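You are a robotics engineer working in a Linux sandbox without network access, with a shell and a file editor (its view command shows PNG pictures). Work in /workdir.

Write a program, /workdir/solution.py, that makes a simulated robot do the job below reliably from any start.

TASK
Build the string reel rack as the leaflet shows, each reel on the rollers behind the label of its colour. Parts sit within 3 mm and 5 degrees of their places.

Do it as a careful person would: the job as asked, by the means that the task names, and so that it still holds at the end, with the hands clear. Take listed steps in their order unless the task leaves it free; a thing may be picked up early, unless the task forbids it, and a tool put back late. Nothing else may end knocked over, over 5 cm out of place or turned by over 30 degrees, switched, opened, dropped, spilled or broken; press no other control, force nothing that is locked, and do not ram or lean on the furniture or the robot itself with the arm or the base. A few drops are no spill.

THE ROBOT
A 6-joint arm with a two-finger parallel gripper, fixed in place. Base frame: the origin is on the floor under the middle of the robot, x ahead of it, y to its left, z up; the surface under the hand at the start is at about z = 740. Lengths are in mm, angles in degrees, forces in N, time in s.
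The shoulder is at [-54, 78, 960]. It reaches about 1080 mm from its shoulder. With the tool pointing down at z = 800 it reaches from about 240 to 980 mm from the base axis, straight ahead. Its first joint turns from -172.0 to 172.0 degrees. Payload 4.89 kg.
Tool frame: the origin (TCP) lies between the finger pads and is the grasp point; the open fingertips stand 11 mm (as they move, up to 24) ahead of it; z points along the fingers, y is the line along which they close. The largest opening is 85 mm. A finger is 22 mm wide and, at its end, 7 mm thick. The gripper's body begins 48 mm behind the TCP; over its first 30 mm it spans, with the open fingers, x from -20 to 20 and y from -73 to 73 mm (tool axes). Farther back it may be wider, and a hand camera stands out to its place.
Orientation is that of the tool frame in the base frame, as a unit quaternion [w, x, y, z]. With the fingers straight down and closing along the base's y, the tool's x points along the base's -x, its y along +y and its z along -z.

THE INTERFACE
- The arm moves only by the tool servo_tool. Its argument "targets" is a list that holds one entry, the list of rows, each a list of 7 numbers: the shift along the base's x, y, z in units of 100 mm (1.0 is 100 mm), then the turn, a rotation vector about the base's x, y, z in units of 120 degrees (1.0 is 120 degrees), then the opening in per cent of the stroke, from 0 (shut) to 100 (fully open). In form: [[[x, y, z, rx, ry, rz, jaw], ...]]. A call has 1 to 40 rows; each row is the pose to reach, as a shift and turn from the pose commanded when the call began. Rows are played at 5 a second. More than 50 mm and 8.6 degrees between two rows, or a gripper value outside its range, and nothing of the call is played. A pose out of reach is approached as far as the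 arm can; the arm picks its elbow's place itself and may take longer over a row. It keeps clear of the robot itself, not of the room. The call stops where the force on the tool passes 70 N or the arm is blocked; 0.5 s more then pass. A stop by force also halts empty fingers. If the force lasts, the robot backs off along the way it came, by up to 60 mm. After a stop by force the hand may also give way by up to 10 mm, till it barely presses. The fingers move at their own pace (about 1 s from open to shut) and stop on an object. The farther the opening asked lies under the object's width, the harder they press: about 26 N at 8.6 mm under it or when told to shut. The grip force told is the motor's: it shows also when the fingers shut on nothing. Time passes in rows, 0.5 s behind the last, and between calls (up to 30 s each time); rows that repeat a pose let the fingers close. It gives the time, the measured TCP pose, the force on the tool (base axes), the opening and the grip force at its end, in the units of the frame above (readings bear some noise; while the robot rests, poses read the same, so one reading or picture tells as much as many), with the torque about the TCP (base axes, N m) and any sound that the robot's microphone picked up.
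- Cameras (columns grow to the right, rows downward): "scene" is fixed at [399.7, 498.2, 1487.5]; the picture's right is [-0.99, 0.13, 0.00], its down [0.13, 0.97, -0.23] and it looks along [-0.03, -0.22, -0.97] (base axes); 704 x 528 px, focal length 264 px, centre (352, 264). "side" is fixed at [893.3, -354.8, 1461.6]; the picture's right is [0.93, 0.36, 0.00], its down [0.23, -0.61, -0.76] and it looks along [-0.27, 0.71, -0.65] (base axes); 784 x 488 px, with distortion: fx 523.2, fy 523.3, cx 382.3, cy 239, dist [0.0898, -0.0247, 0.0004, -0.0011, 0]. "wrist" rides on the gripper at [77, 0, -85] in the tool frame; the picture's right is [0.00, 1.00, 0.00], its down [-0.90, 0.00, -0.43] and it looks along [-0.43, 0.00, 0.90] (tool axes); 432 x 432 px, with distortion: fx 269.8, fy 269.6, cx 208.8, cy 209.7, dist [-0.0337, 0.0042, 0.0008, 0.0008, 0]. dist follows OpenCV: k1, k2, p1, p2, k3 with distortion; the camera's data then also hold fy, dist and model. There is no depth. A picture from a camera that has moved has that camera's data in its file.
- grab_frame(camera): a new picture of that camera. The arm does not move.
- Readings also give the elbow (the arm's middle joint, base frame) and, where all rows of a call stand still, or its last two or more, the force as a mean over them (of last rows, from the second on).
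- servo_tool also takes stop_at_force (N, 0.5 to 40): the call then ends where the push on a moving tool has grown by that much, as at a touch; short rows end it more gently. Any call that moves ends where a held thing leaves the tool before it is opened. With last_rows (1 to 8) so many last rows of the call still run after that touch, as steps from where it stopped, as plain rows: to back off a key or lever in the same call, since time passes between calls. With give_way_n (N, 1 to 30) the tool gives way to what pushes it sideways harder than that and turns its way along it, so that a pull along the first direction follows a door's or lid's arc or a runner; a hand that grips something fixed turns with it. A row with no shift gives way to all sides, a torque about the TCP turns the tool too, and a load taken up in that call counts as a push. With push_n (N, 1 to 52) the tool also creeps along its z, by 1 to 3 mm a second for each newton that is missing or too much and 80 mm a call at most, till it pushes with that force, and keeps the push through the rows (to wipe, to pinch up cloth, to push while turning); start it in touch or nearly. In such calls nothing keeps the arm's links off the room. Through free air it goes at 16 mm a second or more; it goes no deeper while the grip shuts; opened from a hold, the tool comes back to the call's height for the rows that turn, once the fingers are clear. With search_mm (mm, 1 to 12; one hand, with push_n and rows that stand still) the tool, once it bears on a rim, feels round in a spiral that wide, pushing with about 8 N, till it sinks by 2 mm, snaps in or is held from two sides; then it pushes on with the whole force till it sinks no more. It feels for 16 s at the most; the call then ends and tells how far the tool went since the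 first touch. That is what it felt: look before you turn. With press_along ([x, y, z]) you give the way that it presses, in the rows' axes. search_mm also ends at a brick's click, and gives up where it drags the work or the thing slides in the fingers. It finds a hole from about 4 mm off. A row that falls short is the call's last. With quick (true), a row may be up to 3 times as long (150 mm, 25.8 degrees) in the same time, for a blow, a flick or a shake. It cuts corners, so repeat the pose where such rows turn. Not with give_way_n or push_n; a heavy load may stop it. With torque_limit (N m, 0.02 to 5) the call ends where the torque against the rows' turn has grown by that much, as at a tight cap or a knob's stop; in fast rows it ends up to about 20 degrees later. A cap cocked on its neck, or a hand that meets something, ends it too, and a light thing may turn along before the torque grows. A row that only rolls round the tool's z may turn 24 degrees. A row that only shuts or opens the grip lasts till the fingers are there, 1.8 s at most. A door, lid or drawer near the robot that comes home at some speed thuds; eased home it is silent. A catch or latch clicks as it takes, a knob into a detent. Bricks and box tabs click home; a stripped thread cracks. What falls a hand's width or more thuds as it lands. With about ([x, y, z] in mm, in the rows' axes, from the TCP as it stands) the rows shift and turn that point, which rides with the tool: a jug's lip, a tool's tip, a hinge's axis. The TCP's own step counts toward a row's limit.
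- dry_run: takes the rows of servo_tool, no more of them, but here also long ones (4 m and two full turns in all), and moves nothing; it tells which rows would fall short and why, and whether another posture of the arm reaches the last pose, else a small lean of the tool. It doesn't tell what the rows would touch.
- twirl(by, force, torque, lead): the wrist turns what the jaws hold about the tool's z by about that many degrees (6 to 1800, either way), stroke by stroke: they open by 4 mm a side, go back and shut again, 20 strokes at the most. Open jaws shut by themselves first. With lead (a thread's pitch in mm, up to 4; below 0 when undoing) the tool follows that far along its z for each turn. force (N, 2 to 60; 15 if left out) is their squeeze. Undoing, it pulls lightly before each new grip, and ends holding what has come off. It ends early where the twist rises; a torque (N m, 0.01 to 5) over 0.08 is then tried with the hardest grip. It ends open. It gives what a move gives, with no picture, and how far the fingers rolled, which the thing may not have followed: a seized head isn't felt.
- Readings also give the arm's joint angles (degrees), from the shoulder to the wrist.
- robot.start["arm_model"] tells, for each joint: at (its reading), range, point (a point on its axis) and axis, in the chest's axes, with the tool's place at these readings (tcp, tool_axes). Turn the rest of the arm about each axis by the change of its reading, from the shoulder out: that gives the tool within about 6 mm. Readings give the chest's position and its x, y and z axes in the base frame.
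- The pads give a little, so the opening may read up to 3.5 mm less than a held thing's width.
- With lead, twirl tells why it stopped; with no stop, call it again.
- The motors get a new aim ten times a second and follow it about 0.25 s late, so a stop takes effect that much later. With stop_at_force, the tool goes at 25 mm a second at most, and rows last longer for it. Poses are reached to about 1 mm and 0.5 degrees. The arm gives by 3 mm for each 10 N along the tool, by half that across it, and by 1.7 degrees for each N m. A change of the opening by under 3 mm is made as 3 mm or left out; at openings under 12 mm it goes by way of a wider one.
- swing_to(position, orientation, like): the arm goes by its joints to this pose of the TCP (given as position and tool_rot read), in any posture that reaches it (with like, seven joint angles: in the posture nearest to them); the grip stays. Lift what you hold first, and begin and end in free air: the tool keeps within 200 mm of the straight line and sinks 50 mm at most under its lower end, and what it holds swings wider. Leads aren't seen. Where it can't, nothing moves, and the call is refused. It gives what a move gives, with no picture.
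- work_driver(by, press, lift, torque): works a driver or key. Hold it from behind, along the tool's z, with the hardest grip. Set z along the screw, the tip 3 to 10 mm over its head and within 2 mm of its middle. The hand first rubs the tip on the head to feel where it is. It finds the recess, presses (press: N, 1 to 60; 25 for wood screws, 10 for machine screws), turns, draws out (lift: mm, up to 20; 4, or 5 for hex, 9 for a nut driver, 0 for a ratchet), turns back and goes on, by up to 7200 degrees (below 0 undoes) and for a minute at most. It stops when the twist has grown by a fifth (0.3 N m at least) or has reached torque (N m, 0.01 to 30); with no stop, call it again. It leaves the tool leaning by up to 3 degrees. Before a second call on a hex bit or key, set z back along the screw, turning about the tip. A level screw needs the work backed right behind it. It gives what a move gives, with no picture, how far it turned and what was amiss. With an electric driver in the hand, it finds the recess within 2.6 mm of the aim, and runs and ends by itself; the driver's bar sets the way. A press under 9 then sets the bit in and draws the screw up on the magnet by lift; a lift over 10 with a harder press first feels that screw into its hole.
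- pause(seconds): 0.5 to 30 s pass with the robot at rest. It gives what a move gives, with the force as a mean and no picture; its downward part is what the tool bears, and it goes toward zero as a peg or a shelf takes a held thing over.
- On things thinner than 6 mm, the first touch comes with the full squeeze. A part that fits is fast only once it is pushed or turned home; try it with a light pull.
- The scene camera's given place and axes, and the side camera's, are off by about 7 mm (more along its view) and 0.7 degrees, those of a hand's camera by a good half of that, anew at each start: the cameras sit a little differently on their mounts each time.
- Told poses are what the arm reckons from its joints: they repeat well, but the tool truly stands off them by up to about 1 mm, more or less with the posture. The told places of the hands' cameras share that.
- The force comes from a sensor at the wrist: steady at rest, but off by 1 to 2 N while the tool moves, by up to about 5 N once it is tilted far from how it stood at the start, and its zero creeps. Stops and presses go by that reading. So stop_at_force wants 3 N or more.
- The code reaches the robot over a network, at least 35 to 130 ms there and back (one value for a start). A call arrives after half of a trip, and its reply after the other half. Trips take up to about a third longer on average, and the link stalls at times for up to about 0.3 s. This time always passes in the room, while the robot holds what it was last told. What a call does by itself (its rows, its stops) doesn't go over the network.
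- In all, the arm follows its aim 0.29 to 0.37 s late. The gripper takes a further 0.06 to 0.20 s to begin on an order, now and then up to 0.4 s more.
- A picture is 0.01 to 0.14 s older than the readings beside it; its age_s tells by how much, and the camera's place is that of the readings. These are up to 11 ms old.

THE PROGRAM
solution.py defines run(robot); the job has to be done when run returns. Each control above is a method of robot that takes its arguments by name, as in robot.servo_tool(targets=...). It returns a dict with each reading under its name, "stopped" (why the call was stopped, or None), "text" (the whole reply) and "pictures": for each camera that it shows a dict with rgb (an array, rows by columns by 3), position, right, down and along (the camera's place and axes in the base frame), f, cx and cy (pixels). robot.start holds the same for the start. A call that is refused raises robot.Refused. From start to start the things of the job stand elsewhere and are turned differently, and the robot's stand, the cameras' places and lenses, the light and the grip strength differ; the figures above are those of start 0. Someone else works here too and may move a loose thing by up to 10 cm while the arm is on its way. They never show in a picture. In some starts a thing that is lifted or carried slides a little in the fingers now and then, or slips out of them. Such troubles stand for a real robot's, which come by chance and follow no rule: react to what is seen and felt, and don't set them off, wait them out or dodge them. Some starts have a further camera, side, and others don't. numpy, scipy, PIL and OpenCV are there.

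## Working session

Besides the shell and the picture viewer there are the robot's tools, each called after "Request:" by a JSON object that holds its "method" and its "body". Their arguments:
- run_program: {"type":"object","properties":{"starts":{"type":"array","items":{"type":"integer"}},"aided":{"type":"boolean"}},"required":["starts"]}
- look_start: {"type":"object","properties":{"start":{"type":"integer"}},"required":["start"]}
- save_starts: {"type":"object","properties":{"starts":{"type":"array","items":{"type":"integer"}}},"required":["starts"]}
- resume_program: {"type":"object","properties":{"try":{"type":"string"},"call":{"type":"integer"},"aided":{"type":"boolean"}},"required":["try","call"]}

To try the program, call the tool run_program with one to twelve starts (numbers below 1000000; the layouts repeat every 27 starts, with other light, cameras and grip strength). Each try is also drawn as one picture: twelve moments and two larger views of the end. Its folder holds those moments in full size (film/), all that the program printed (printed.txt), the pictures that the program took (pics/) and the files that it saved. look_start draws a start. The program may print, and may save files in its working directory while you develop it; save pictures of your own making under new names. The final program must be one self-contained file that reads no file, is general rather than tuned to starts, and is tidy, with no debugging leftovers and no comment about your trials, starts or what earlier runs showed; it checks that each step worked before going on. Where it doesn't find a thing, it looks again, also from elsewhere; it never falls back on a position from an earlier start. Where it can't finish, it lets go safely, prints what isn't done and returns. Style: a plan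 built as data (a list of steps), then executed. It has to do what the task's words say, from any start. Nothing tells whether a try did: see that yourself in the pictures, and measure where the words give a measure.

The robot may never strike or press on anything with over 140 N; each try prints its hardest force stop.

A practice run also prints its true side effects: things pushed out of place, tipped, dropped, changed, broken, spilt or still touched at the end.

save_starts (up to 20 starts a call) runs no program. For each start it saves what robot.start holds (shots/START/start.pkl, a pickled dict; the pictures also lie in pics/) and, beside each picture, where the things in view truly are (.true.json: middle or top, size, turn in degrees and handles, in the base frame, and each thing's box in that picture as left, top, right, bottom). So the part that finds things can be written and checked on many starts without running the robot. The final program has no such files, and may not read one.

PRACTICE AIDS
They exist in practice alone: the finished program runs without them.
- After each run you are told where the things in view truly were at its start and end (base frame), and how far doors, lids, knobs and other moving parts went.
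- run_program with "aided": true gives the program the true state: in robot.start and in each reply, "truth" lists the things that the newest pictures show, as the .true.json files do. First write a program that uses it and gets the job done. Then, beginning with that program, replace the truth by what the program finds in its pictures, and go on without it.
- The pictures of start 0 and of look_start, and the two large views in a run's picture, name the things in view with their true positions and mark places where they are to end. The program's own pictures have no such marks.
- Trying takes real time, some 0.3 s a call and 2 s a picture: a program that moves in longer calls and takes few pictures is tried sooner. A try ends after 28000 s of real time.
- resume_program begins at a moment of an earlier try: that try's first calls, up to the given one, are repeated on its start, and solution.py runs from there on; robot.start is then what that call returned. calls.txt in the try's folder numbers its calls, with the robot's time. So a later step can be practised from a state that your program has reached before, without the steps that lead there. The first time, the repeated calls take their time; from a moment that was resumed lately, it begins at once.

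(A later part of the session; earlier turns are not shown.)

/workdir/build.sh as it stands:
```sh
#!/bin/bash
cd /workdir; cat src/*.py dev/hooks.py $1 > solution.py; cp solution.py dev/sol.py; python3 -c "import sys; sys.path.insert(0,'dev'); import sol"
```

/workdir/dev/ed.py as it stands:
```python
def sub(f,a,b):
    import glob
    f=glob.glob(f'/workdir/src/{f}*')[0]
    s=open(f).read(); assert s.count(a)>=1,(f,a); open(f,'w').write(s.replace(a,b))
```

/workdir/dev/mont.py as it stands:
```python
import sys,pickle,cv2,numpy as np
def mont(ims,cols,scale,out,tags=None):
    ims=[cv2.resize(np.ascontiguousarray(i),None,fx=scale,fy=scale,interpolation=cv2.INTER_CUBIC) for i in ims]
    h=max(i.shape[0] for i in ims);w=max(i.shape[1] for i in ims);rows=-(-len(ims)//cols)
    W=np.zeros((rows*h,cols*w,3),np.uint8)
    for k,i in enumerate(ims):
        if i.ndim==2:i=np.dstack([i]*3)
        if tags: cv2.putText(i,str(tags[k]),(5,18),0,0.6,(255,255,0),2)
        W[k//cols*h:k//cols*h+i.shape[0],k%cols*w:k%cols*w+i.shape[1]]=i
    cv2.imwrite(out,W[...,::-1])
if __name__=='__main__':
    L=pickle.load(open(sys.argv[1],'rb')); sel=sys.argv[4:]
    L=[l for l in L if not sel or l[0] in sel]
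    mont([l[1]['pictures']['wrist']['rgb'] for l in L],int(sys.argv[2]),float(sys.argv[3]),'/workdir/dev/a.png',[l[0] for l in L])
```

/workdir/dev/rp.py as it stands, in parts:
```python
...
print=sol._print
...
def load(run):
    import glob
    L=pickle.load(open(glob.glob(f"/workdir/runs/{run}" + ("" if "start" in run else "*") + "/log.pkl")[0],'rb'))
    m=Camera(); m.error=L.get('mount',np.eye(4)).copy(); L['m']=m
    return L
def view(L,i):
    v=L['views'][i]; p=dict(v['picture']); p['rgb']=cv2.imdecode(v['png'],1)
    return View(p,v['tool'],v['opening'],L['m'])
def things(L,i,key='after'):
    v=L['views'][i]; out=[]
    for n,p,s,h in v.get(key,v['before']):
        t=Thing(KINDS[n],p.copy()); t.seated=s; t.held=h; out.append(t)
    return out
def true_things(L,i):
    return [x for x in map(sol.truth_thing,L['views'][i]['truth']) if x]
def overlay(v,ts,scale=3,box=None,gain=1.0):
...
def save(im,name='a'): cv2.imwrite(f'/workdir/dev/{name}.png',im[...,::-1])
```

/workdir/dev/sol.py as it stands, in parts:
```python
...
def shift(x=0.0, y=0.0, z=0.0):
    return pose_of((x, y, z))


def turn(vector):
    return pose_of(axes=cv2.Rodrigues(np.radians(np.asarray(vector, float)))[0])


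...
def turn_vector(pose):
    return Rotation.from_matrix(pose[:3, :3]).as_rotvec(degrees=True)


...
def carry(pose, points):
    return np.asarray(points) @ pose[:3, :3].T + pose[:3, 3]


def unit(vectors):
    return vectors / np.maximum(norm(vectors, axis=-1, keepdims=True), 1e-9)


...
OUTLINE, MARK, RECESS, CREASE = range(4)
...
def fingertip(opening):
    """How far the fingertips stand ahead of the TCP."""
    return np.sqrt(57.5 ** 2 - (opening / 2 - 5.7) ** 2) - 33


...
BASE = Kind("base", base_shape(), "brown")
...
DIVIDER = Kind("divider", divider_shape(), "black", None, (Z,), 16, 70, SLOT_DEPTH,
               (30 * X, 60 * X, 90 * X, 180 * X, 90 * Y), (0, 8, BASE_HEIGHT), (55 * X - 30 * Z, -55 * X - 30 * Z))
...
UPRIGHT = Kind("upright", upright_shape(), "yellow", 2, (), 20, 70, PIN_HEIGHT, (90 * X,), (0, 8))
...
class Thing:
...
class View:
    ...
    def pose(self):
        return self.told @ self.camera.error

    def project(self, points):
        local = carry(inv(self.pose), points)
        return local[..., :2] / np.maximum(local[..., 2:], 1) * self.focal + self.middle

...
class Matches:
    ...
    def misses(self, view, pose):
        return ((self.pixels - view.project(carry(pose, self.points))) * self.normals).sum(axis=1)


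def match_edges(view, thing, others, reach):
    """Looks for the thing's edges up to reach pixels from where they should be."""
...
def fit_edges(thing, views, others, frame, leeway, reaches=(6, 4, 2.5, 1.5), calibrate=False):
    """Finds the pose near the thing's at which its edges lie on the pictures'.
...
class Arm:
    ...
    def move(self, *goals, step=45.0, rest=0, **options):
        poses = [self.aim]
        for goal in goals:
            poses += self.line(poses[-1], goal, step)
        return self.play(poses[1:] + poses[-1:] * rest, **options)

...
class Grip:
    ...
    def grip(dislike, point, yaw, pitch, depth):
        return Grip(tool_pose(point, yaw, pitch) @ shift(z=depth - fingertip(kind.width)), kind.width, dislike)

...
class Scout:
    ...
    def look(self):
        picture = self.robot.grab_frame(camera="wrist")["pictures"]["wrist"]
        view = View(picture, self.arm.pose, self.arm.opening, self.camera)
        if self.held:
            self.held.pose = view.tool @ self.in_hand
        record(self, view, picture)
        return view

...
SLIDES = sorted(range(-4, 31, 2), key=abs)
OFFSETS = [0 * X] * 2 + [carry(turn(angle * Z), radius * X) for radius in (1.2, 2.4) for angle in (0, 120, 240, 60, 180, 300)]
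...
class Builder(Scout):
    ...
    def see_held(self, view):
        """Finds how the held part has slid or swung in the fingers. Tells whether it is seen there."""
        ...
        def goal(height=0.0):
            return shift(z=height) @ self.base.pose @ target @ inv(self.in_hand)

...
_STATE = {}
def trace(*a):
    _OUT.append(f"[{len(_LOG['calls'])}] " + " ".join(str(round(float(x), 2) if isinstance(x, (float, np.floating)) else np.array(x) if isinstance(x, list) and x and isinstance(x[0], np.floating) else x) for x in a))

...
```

View /workdir/dev/a.png

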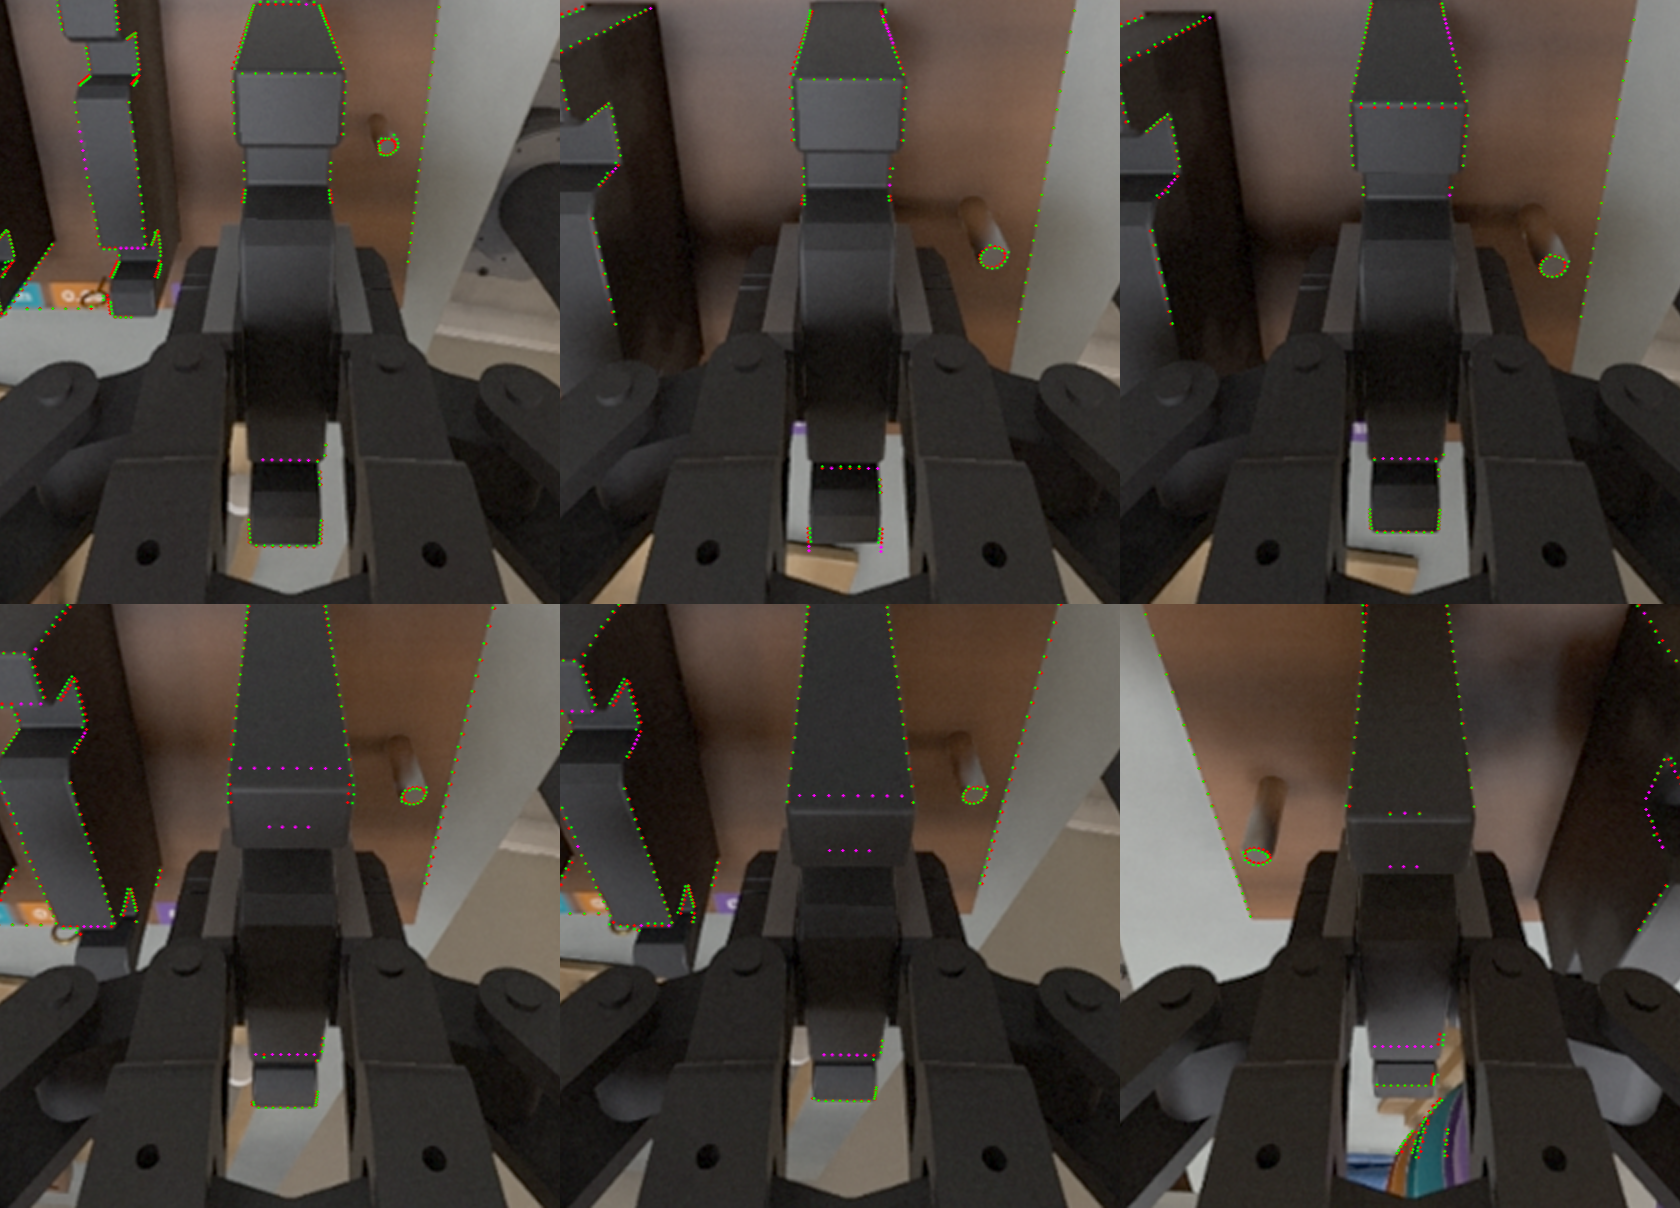

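```bash
cd /workdir/dev; ls; cat > relerr.py <<'E'
from rp import *
import glob,os
# believed vs true held divider, relative to base / tool
for d in sorted(sum((glob.glob(f'/workdir/runs/{a}*') for a in sys.argv[1:]),[])):
    try: L=load(os.path.basename(d))
    except Exception as e: continue
    out=[]
    for i,v in enumerate(L['views']):
        if not v['truth']: continue
        ts=things(L,i); h=[t for t in ts if t.held and t.kind is DIVIDER]
        if not h: continue
        h=h[0]
        tr=[t for t in v['truth'] if t['name']=='black divider']
        if not tr: continue
        t=min(tr,key=lambda t:norm(np.array(t['centre'])-h.centre))
        T=inv(v['tool'])
        a=carry(T,t['centre']); b=carry(T,h.centre)
        base=[t for t in ts if t.kind is BASE][0]; tb=[t for t in true_things(L,i) if t.kind is BASE]
        rel=''
        if tb and norm((base.centre-h.centre)[:2])<100:
            e=carry(inv(tb[0].pose),t['centre'])-carry(inv(base.pose),h.centre)
            rel=' REL '+str((T[:3,:3]@base.pose[:3,:3]@e).round(1))
        out.append(f"{i} true {a.round(1)} err {(a-b).round(1)}{rel}")
    print(os.path.basename(d)); print('\n'.join(out[:10]))
E
python3 relerr.py 012 013_start1 013_start2 013_start4 | head -120
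```

```text
a.png
b.png
ed.py
fake.py
geo.py
geo_base.py
hooks.py
lib0.py
m0.png
m1.png
m2.png
mont.py
probe.py
proj.py
px.npy
px.py
rect.py
rp.py
scen.py
show.py
slips.py
sol.py
stage.py
sum.sh
t.py
tab.py
tab.txt
tab2.py
tf.py
x0.npy
012_start11
12 true [-0.5 -0.3 26.1] err [-0.4 -0.1 -0.1] REL [-0.2 -1.2 -0.1]
15 true [-0.8  0.4 26.5] err [-0.6  0.4 -0.5] REL [-0.  -0.6 -0.5]
18 true [-0.6  0.2 26.8] err [-0.4  0.4  0.3] REL [ 0.7 -0.7  0.3]
21 true [ 0.   0.5 30.1] err [0.1 0.9 0.1] REL [ 1.7 -0.2  0. ]
012_start17
12 true [ 0.5 -0.2 26.6] err [ 1.2 -0.   0.2] REL [1.4 0.3 0.1]
15 true [ 1.1 -0.2 26.6] err [ 1.3 -0.1 -0.3] REL [ 1.3  0.3 -0.3]
18 true [ 0.8 -0.1 26.2] err [ 1.5 -0.1  0.5] REL [1.  0.3 0.4]
21 true [-5.6 -0.1 16.2] err [ 1.3 -0.1  0.7]
22 true [-5.4  0.3 16.3] err [-0.1  0.5  0.7]
27 true [ 2.6 -0.1 29.6] err [-0.3 -0.2 -0.1]
28 true [ 3.1  0.2 29.9] err [ 0.2 -0.1  0.6]
33 true [-0.  -0.5 26.9] err [-0.2 -0.5  0.1] REL [-0.6 -0.2  0.1]
012_start3
12 true [-0.6 -0.5 26.5] err [-0.5 -0.5  0.3] REL [-0.4 -0.7  0.3]
15 true [ 0.4 -0.2 26.6] err [ 0.4 -0.3  0.3] REL [ 0.8 -0.5  0.3]
18 true [-0.3  0.2 27.2] err [-0.   0.2  0.7] REL [0.4 0.  0.6]
21 true [-0.1 -0.4 26.8] err [-0.1 -0.4  1. ] REL [ 0.6 -0.7  1. ]
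012_start6
12 true [ 0.1 -0.5 26.9] err [ 0.8 -0.3  0.7] REL [ 0.8 -0.3  0.7]
19 true [ 1.1  0.3 33.5] err [0.7 0.5 0.3] REL [0.6 0.6 0.3]
26 true [-6.5  0.1 15.3] err [0.1 0.2 0.6]
27 true [-6.8 -0.2 15.1] err [-0.3  0.1  0.2]
32 true [-1.9  0.1 31.6] err [1.5 0.3 0.4]
33 true [-2.3  0.3 31.6] err [0.  0.6 0.4]
38 true [ 0.6 -0.4 27.2] err [ 0.9 -0.2  1.2] REL [ 0.6 -0.2  1.2]
41 true [ 6.9  0.3 17.2] err [-0.9  0.3 -0.1]
42 true [ 6.6  0.6 17.2] err [-1.2  0.6 -0. ]
47 true [ 2.4  0.5 31. ] err [-0.2  0.5  0.5]
013_start1
15 true [-0.3 -0.  26.1] err [-0.4 -0.3 -0.2]
16 true [-0.3 -0.2 26.3] err [ 0.3 -0.2  0.3] REL [-0.5  0.1  0.3]
19 true [ 1.9  0.2 26. ] err [-0.1  0.1  0.8]
20 true [ 2.6  0.3 25.8] err [ 0.5  0.4 -0.1] REL [ 0.3  0.6 -0.1]
27 true [ 0.1 -0.1 26.7] err [-0.2 -0.3  0.4]
28 true [ 0.4 -0.1 26.5] err [ 0.5 -0.4 -0.4] REL [-1.3 72.  -0.2]
29 true [-0.3  0.  26.6] err [-0.3 -0.3 -0.4] REL [ 46.3 -48.3   4. ]
30 true [ 0.2 -0.3 26.5] err [ 0.3 -0.6 -0.4] REL [48.8 61.7 17.4]
31 true [-0.3 -0.1 26.5] err [-0.2 -0.4 -0.4] REL [-0.6 -0.8 -0.4]
32 true [-0.1 -0.1 27.1] err [0.4 0.1 0.2] REL [-0.   0.2  0.2]
013_start10
27 true [-0.9  0.1 26.7] err [-0.6 -0.   0.1]
32 true [ 0.2 -0.2 27. ] err [ 0.4 -0.4 -2. ]
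37 true [-1.2  0.4 26.6] err [-0.4  0.5  0.5]
38 true [-0.4 -0.5 25.9] err [ 0.3 -0.8 -0.6] REL [-0.1 -0.3 -0.6]
41 true [-19.3  -0.7  23.7] err [-0.1 -0.9 -1.4]
42 true [-19.1  -0.7  22.8] err [-0.7 -0.6  1.9] REL [-0.6 -0.1  1.9]
43 true [-18.2  -0.6  23.4] err [ 0.7 -0.7 -1.3] REL [ 0.8 -0.2 -1.3]
50 true [ 7.2 -0.7 17.7] err [-0.7 -0.6  0.7]
51 true [ 7.2 -0.7 17.7] err [-0.5 -0.8  0.2]
52 true [ 8.   0.2 17.5] err [ 1.  -0.   0.6]
013_start12
16 true [ 0.3 -1.2 26.3] err [ 0.5 -1.5 -2. ]
25 true [ 0.6 -1.4 26.4] err [ 0.7 -1.6 -2.4]
26 true [-0.  -0.8 27.2] err [ 0.2 -1.  -0.8] REL [ 0.2 -0.2 -0.9]
29 true [ 2.8 -0.6 26.6] err [ 2.5 -0.8 -0. ]
30 true [-0.4 -0.9 26.2] err [-1.2 -1.2  1.6] REL [-0.6 -0.5  1.6]
33 true [ 1.   0.2 26.8] err [1.4 0.3 0.7]
34 true [-1.  -0.9 25.8] err [-1.3 -1.  -0.3] REL [-0.3 -0.2 -0.3]
37 true [-6.4 -0.1 15.3] err [ 2.3 -0.  -2.1]
38 true [-6.4 -0.1 15.3] err [ 2.5  0.1 -2.3]
39 true [-5.6 -1.4 15.5] err [ 3.4 -1.3 -2.5]
013_start13
12 true [-0.3 -0.3 26.3] err [-0.  -0.6  0.3]
13 true [-1.1  0.2 26.7] err [-1.1 -0.3  0.6] REL [-0.8  0.1  0.6]
14 true [-2.6 -0.  35.3] err [-2.3 -0.7  3.1] REL [-1.3  0.4  3.1]
15 true [-2.8  0.1 35.5] err [-1.5 -0.4  3. ] REL [-1.  -0.9  3. ]
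16 true [-2.5 -0.  35.5] err [-1.4 -0.8  2.8] REL [-0.8 -1.2  2.8]
17 true [-2.4  0.2 35.5] err [-1.  -0.4  2.6] REL [-0.5 -0.9  2.5]
18 true [-2.3 -0.3 36.4] err [-0.7 -1.   1.8] REL [-0.2 -1.5  1.7]
19 true [-2.2 -0.5 36.2] err [-0.2 -1.2  0.5] REL [ 0.3 -1.4  0.4]
22 true [-0.  -0.1 26.1] err [ 0.3 -0.1 -1.9]
23 true [-0.1  0.3 33. ] err [-0.1 -0.1 -0.2] REL [ 0.6 -0.2 -0.4]
013_start14
12 true [-0.  -0.2 26.3] err [ 0.2 -0.   0.4]
13 true [ 0.4 -0.7 26.7] err [ 0.5 -0.4  0.4] REL [ 0.3 -0.9  0.3]
16 true [ 0.  -0.5 25.9] err [ 0.6 -0.5 -2. ]
17 true [-0.4  0.4 26.5] err [-0.1  0.6  0.7] REL [-0.1  0.1  0.7]
20 true [ 1.1  0.2 26.2] err [ 0.8 -0.1  0.4]
21 true [ 0.7 -0.3 26.6] err [ 0.  -0.5  0.9] REL [ 0.1 -0.8  0.9]
24 true [ 3.8  0.4 25.9] err [0.1 0.5 1.1]
25 true [ 4.5  0.2 25.2] err [ 0.7  0.2 -0.7] REL [ 0.9 -0.3 -0.8]
013_start15
12 true [-0.7  0.6 26.5] err [-0.1  0.6 -1.5]
38 true [ 0.1  0.1 26.2] err [ 0.5  0.5 -0.2]
39 true [-0.3 -0.1 26.2] err [ 0.7  0.2 -0.8] REL [ 1.4  0.1 -0.8]
40 true [-1.   0.2  5.3] err [ -0.    0.6 -21.7] REL [  0.7   0.4 -21.7]
41 true [-1.1  0.3  5.1] err [ -0.2   0.6 -21.9] REL [  0.4   0.3 -21.9]
42 true [-1.2 -0.2  5.1] err [ -0.2   0.1 -21.9] REL [  0.4  -0.2 -21.9]
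43 true [-1.8  0.3  5.3] err [ -0.8   0.7 -21.7] REL [ -0.1   0.7 -21.7]
44 true [-1.1 -0.5  5.1] err [ -0.1  -0.2 -21.9] REL [  0.5  -0.2 -21.9]
45 true [-0.5  0.3  5.5] err [  0.5   0.7 -21.5] REL [  1.    0.5 -21.5]
46 true [-0.9  0.3  5. ] err [  0.1   0.7 -22. ] REL [  0.6   0.4 -22. ]
013_start2
12 true [ 0.8  0.3 26.4] err [ 0.2  0.2 -0.2]
13 true [ 0.3 -0.2 26.5] err [ 0.4 -0.2 -0.4] REL [ 0.3 -0.2 -0.4]
20 true [ 0.5  0.2 26. ] err [-0.3  0.3  1.5]
21 true [-0.2 -0.2 26. ] err [ 0.1 -0.2 -0.3] REL [ 0.3 -0.1 -0.3]
24 true [ 0.2 -0.  26.2] err [ 0.3 -0.3 -1.2]
25 true [ 0.2 -0.6 26.3] err [ 0.8 -0.6 -0.8] REL [ 1.6 -0.3 -0.8]
28 true [-0.5 -0.2 26.3] err [ 0.3 -0.4 -2.1]
29 true [-0.3 -0.2 26.2] err [ 1.1 -0.2 -0.6] REL [ 1.8 -0.3 -0.6]
013_start4
15 true [ 0.6  0.2 26.2] err [0.4 0.2 0.4]
16 true [ 0.5 -0.6 27. ] err [ 0.1 -0.4  0.6] REL [-0.   0.3  0.6]
19 true [ 0.1 -0.7 26.3] err [ 0.8 -0.8 -1.9]
20 true [-0.6 -0.2 26.8] err [ 0.1 -0.   0.9] REL [-0.1  0.6  0.9]
23 true [ 0.2  0.2 25.9] err [ 0.4  0.1 -0.3]
24 true [ 0.4 -0.3 26.8] err [ 0.1 -0.3  0.6] REL [-0.3  0.5  0.6]
27 true [-8.3 -0.6 26.6] err [-0.3 -0.5  0.9]
28 true [-8.  -0.7 26.7] err [ 0.3 -0.8  0.4] REL [-0.3  0.   0.4]
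```

```bash
cd /workdir/dev; cat ed.py; cat > t.py <<'E'
from rp import *
L=load('015_start1024')
def shares(thing,v,others):
    m=match_edges(v,thing,others,2.5); ok=m.found&(abs(m.misses(v,thing.pose))<1)
    return ok[m.sorts!=CREASE].mean(), ok.mean(), (m.sorts==CREASE).sum()
for i in (26,27,28,29,30,31,32,33,34,35,36,38,43):
    v=view(L,i); ts=things(L,i); h=[t for t in ts if t.held][0]; others=[t for t in ts if t is not h]
    pads=v.tool@shift(z=fingertip(16)-8)
    res=[]
    for a in np.arange(-8,13,1.0):
        for s in (-2,0,2):
            f=fit_edges(Thing(h.kind,shift(z=-s)@pads@turn(a*Y)@inv(pads)@h.pose),[v],others,pads,(1,.2,1,.2,2,.2),(4,2.5,1.5))
            t=Thing(h.kind,f.pose); rel=inv(v.tool)@f.pose
            res.append((*shares(t,v,others), np.degrees(np.arctan2(rel[0,2],-rel[2,2])), *carry(inv(v.tool),t.centre)))
    res=np.array(res); rel=inv(v.tool)@h.pose
    print(i,'was',np.round([*shares(h,v,others),np.degrees(np.arctan2(rel[0,2],-rel[2,2]))],2),'| outl',res[res[:,0].argmax()].round(2),'| all',res[res[:,1].argmax()].round(2))
E
python3 t.py
```

```text
def sub(f,a,b):
    import glob
    f=glob.glob(f'/workdir/src/{f}*')[0]
    s=open(f).read(); assert s.count(a)>=1,(f,a); open(f,'w').write(s.replace(a,b))
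26 was [0.85 0.86 8.   0.51] | outl [ 0.92  0.85  8.   -0.22 -1.02 -0.61 19.85] | all [ 0.86  0.87  8.    0.66 -1.23 -0.64 20.55]
27 was [0.68 0.71 8.   0.51] | outl [ 0.76  0.7   8.   -1.03 -1.38 -0.43 20.5 ] | all [ 0.72  0.74  8.   -0.08 -1.68 -0.49 20.89]
28 was [0.68 0.7  8.   0.5 ] | outl [ 0.72  0.67  8.   -0.96 -1.54 -0.41 20.41] | all [ 0.7   0.73  8.    0.17 -2.23 -0.46 21.67]
29 was [ 0.81  0.74  8.   -4.2 ] | outl [ 0.81  0.83  8.   -4.07 -1.56 -0.42 20.86] | all [ 0.81  0.83  8.   -4.07 -1.56 -0.42 20.86]
30 was [ 0.81  0.83  8.   -4.2 ] | outl [ 0.81  0.83  8.   -3.99 -1.68 -0.52 20.59] | all [ 0.81  0.83  8.   -3.99 -1.68 -0.52 20.59]
31 was [ 0.86  0.88  8.   -9.84] | outl [  0.91   0.92   8.   -10.24  -2.12  -0.37  19.8 ] | all [  0.91   0.92   8.   -10.24  -2.12  -0.37  19.8 ]
32 was [ 0.82  0.84  8.   -9.84] | outl [  0.89   0.87   8.   -10.17  -2.06  -0.51  19.97] | all [  0.89   0.87   8.   -10.17  -2.06  -0.51  19.97]
33 was [  0.81   0.83   8.   -12.39] | outl [  0.79   0.81   8.   -12.71  -2.65  -0.19  20.1 ] | all [  0.79   0.81   8.   -12.71  -2.65  -0.19  20.1 ]
34 was [  0.84   0.85   8.   -12.39] | outl [  0.83   0.84   8.   -12.38  -2.37  -0.83  20.63] | all [  0.83   0.84   8.   -12.38  -2.37  -0.83  20.63]
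35 was [  0.66   0.59   8.   -12.39] | outl [  0.74   0.77   8.   -14.03  -2.55  -0.57  20.19] | all [  0.74   0.77   8.   -14.03  -2.55  -0.57  20.19]
36 was [  0.7    0.64   8.   -12.39] | outl [  0.79   0.81   8.   -14.48  -2.42  -0.42  19.83] | all [  0.79   0.81   8.   -14.48  -2.42  -0.42  19.83]
38 was [  0.8    0.72   8.   -15.39] | outl [  0.82   0.83   4.   -17.24  -2.33  -0.6   18.69] | all [  0.82   0.83   4.   -17.24  -2.33  -0.6   18.69]
43 was [  0.69   0.69   3.   -18.39] | outl [  0.75   0.73   3.   -17.12  -2.63   0.15  19.29] | all [  0.75   0.76   3.   -17.72  -2.91   0.16  19.  ]
```

```bash
cd /workdir/dev; cat > t.py <<'E'
from rp import *
L=load('015_start1024')
ims=[];raw=[]
for i in (27,29,31,33,35,43):
    v=view(L,i); ts=things(L,i); h=[t for t in ts if t.held][0]
    p=v.project(carry(h.pose,DIVIDER.ends)); p=p[p[:,1].argmin()].round()
    box=(p[0]-28,max(p[1]-25,0),p[0]+28,max(p[1]-25,0)+56)
    ims.append(overlay(v,ts,5,box,1.6)); raw.append(overlay(v,[],5,box,1.6))
save(np.vstack([np.hstack(raw),np.hstack(ims)]))
for c in (91,98,107,113,122,130,153,163,174): print(L['calls'][c][2]['stopped'], L['calls'][c][2]['ft_torque'])
E
python3 t.py
```

```text
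stopped in row 6: the force on the tool changed by as much as was asked; the commanded pose now lies on the row's line, as far along as the tool got [-0.01, 0.04, 0.01]
stopped in row 8: the force on the tool changed by as much as was asked; the commanded pose now lies on the row's line, as far along as the tool got [0.01, 0.01, 0.01]
stopped in row 9: the force on the tool changed by as much as was asked; the commanded pose now lies on the row's line, as far along as the tool got [0.01, -0.1, 0.0]
stopped in row 7: the force on the tool changed by as much as was asked; the commanded pose now lies on the row's line, as far along as the tool got [0.13, -0.05, 0.0]
stopped in row 7: the force on the tool changed by as much as was asked; the commanded pose now lies on the row's line, as far along as the tool got [0.27, -0.15, -0.01]
stopped in row 8: the force on the tool changed by as much as was asked; the commanded pose now lies on the row's line, as far along as the tool got [0.13, -0.09, -0.01]
stopped in row 7: the force on the tool changed by as much as was asked; the commanded pose now lies on the row's line, as far along as the tool got [-0.24, 0.03, -0.08]
stopped in row 6: the force on the tool changed by as much as was asked; the commanded pose now lies on the row's line, as far along as the tool got [-0.24, -0.02, -0.06]
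stopped in row 11: the force on the tool changed by as much as was asked; the commanded pose now lies on the row's line, as far along as the tool got [-0.29, 0.1, -0.03]
```

View /workdir/dev/a.png

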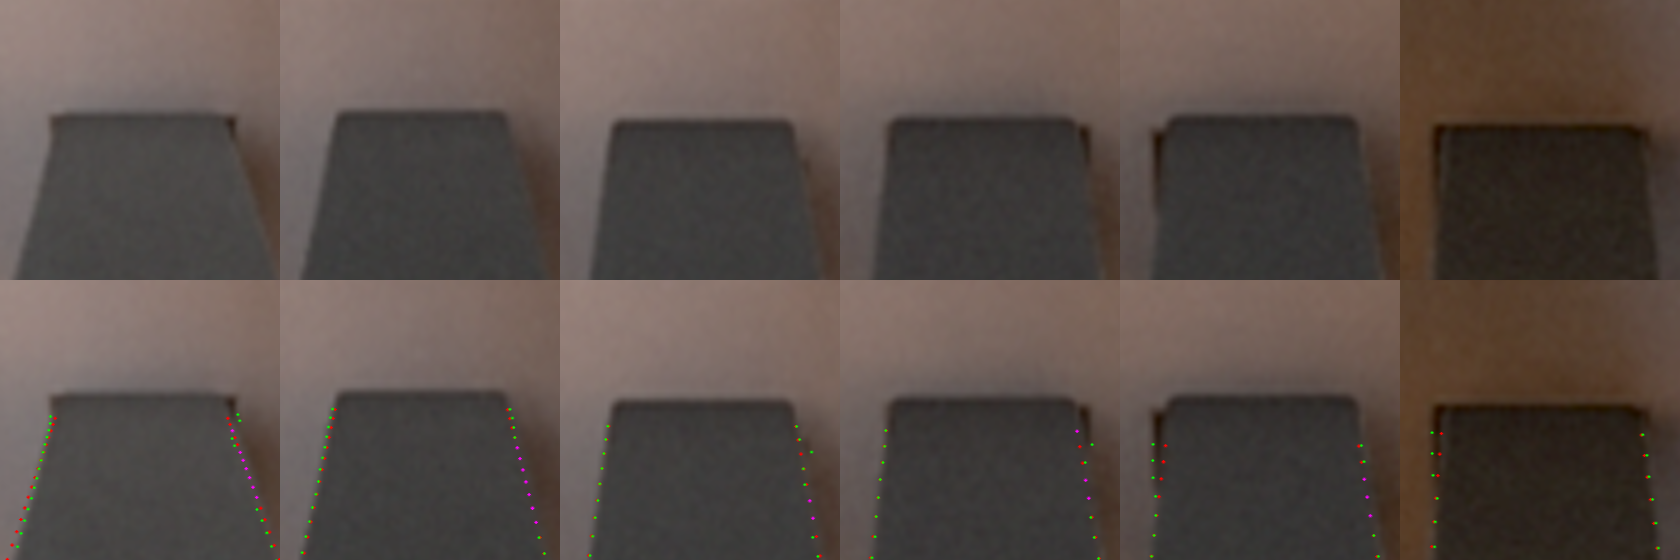

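```bash
cd /workdir/dev; cat > held.py <<'E'
from rp import *
import glob,os,collections
def allshare(thing,v,others):
    m=match_edges(v,thing,others,2.5); ok=m.found&(abs(m.misses(v,thing.pose))<1)
    return ok.sum()/max(len(ok),10)
def both(v,part,others):
    pads=v.tool@shift(z=fingertip(part.kind.width)-8); along=0.1 if part.kind is UPRIGHT else 1
    cache={}
    def raw(pose,swing):
        k=(pose.tobytes(),swing)
        if k not in cache:
            f=fit_edges(Thing(part.kind,pose),[v],others,pads,(along,.2,1,.2,swing,.2),(4,2.5,1.5)); cache[k]=f,allshare(Thing(part.kind,f.pose),v,others)
        return cache[k]
    out=[]
    for new in (0,1):
        def ff(pose,swing,doubt):
            f,a=raw(pose,swing); return replace(f,support=(a if new else f.support)-doubt)
        swing=0.5 if part.kind is UPRIGHT else 0.03
        fit=max(ff(shift(z=-s)@part.pose,swing,abs(s)/600) for s in SLIDES[:10])
        if part.kind.spin_axis!=1:
            fit=max(fit,*(ff(pads@turn(a*Y)@inv(pads)@p,2,.12) for a in (-9,-6,-4,-2,2,4,6,9) for p in (part.pose,fit.pose)))
        d=inv(pads)@fit.pose@inv(part.pose)@pads
        out.append((fit.support,*carry(inv(v.tool)@fit.pose,part.kind.shape.centre),turn_vector(d)[1]))
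    return np.array(out)
for d in sorted(sum((glob.glob(f'/workdir/runs/{a}*') for a in sys.argv[1:]),[])):
    L=load(os.path.basename(d)); n=0; low=1
    for i,vv in enumerate(L['views']):
        ts=things(L,i,'before'); h=[t for t in ts if t.held]
        if not h: continue
        o=both(view(L,i),h[0],[t for t in ts if not t.held]); n+=1; low=min(low,o[1,0])
        if abs(o[0,1:]-o[1,1:]).max()>0.8: print(os.path.basename(d),i,h[0].kind.name,o[0].round(2),o[1].round(2))
    print(os.path.basename(d),n,round(low,2),flush=True)
E
time (python3 held.py 015_start100 015_start101 > h1.txt & python3 held.py 015_start102 015_start9 > h2.txt; wait); cat h1.txt h2.txt
```

```text
015_start1009 13 divider [ 0.79 -1.05  0.01 16.53  0.47] [ 0.75 -1.02  0.05 16.6  -0.34]
015_start1009 25 divider [ 0.82 -8.37  0.13 13.97 -0.  ] [ 0.83 -8.85  0.16 16.08 -0.  ]
015_start1009 34 roller [ 0.63 -2.22  0.27 18.41 -1.91] [ 0.55 -3.17 -0.06 14.8  -0.  ]
015_start1009 43 orange reel [ 0.94  7.73 -0.19 53.44  0.  ] [ 0.87  7.47 -0.23 54.43 -0.  ]
015_start1009 47 purple reel [ 0.8   0.56  0.02 53.73  0.  ] [ 0.8   0.14  0.12 55.64 -0.  ]
015_start1009 28 0.55
015_start1015 34 roller [ 0.67 -3.51 -0.08 14.83  0.  ] [ 0.59 -3.82 -0.06 16.19  0.  ]
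015_start1015 48 purple reel [ 0.8   0.58 -0.6  53.21  0.  ] [ 0.73 -0.1  -0.58 54.17 -0.  ]
015_start1015 28 0.59
015_start1017 28 0.79
015_start1018 21 divider [ 0.64  0.53 -0.48 17.42  0.  ] [ 0.64 -0.21 -0.45 14.96  0.  ]
015_start1018 29 roller [ 0.74 -3.26 -0.2  19.73  0.  ] [ 0.71 -3.32 -0.22 20.62 -0.  ]
015_start1018 37 teal reel [ 0.62 -0.51 -0.39 55.37 -0.  ] [ 0.56 -0.44 -0.07 61.69 -0.  ]
015_start1018 46 purple reel [ 0.67 -0.82 -0.28 56.9  -0.  ] [ 0.64 -0.51 -0.24 58.64 -0.  ]
015_start1018 48 purple reel [ 0.89  0.52 -0.44 54.52  0.  ] [ 0.84  0.22 -0.44 55.78  0.  ]
015_start1018 51 upright [ 0.65 -0.74 -0.48 62.51 -0.38] [ 0.72 -0.33 -0.82 58.18  0.14]
015_start1018 28 0.56
015_start1019 30 roller [ 0.89 -3.44 -0.1  14.86 -0.  ] [ 0.76 -3.21 -0.11 16.34 -0.  ]
015_start1019 34 roller [ 0.89 -2.86 -0.04 16.89 -0.  ] [ 0.77 -2.71 -0.04 19.27  0.  ]
015_start1019 28 0.61
015_start1020 21 divider [ 0.88  0.22 -0.34 14.3   0.  ] [ 0.87  0.17 -0.31 16.4  -0.  ]
015_start1020 30 0.68
015_start1021 22 divider [ 0.65 -1.15  0.39 18.49  1.35] [ 0.68 -1.07  0.31 18.74  0.  ]
015_start1021 38 divider [ 0.66 -0.94  0.32 15.8   0.  ] [ 0.68 -0.98  0.32 14.35  0.  ]
015_start1021 31 0.44
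015_start1022 22 divider [ 0.75 -0.75 -0.24 14.34  0.  ] [ 0.74 -0.68 -0.18 16.27 -0.  ]
015_start1022 28 0.73
015_start1023 18 divider [ 0.72 -0.17  0.27 13.91  0.82] [ 0.71  0.23  0.28 14.02 -0.  ]
015_start1023 28 0.69
015_start1024 13 divider [ 0.77 -0.68  0.43 15.7  -0.27] [ 0.79  0.04  0.26 16.64  0.  ]
015_start1024 22 divider [ 0.68 -0.25  0.27 16.47  1.11] [ 0.69 -0.29  0.25 16.37  0.  ]
015_start1024 35 divider [ 0.65 -2.59 -0.58 21.78 -0.  ] [ 0.64 -2.54 -0.59 20.21  1.65]
015_start1024 36 divider [ 0.7  -2.17 -0.46 21.66  0.  ] [ 0.67 -2.88 -0.44 20.78  1.6 ]
015_start1024 39 divider [ 0.56 -1.85 -0.3  21.05  0.  ] [ 0.51 -2.13 -0.27 20.3   1.45]
015_start1024 45 divider [ 0.75 -1.67  0.33 21.1   0.  ] [ 0.74 -2.64  0.3  18.68 -0.  ]
015_start1024 48 0.31
015_start1025 43 orange reel [ 0.87  0.02  0.14 54.11  0.  ] [ 0.81 -0.4   0.21 55.18  0.  ]
015_start1025 28 0.57
015_start999 14 divider [ 0.83 -0.15 -0.11 14.37  0.  ] [ 0.81 -0.21 -0.09 16.36  0.  ]
015_start999 17 divider [ 0.91 -0.35  0.21 16.35  0.  ] [ 0.91 -0.32  0.23 14.45  0.  ]
015_start999 28 0.72
real	1m44.434s
user	2m47.014s
sys	0m0.536s
```

```bash
cd /workdir/dev; cat > t.py <<'E'
from ed import sub
sub('80','''OFFSETS = [0 * X] * 2 + [''','''OFFSETS = [0 * X] + [''')
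sub('80','''        for attempt, offset in enumerate(OFFSETS):
''','''        offset, further_offsets = 0 * X, iter(OFFSETS)
        for attempt in range(len(OFFSETS)):
''')
sub('80','''            height = arm.pose[2, 3] - goal()[2, 3]
''','''            heights = [arm.pose[2, 3] - goal()[2, 3]]
''')
sub('80','''            if touched and height > kind.engage / 5 and self.see_held(self.look()):
                height = max((carry(self.held.pose, kind.ends) - carry(self.base.pose @ target, kind.ends))[:, 2])
                trace("height", height)
            if touched and height <= kind.engage / 5:
                return True
            arm.move(shift(z=goal(kind.engage + 12)[2, 3] - arm.aim[2, 3]) @ arm.aim, step=4)
''','''            seats = carry(self.base.pose @ target, kind.ends)
            if touched and max(heights) > kind.engage / 5 and self.see_held(self.look()):
                heights = (carry(self.held.pose, kind.ends) - seats)[:, 2]
                trace("height", heights)
            if touched and max(heights) <= kind.engage / 5:
                return True
            arm.move(shift(z=goal(kind.engage + 12)[2, 3] - arm.aim[2, 3]) @ arm.aim, step=4)
            if norm(turn_vector(inv(self.grip.in_hand) @ self.in_hand)) > 12:
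                break
            if kind is DIVIDER and np.ptp(heights) > 3:     # the slot lies toward the end that dipped in
                offset = offset + 1.2 * unit(seats[np.argmin(heights)] - seats.mean(axis=0))
            else:
                offset = next(further_offsets)
''')
E
python3 t.py
cat >> stage.py <<'E'
_so = stage_offset
def stage_offset(step, attempt):
    if "long-divider" in _SCEN.get(_N, ()) and step.kind is DIVIDER:
        n = _STATE["b"].plan.index(step)
        return _STATE["b"].base.pose[:3, :3] @ [(0, 2.8, 0), (0, -2.8, 0), (2.4, 0, 0), (-1.8, 2.2, 0)][n]
    return _so(step, attempt)
E
cat > scen.py <<'E'
_SCEN = {
 3: ("long-divider",),
 5: ("mid-roller", "mid-bar"),
 9: ("late-divider", "mid-upright"),
 14: ("mid-reel",),
 15: ("late-divider", "late-reel"),
}
E
cd ..; ./build.sh "dev/scen.py dev/stage.py" | tail -3
```

```text
cwd /workdir
```

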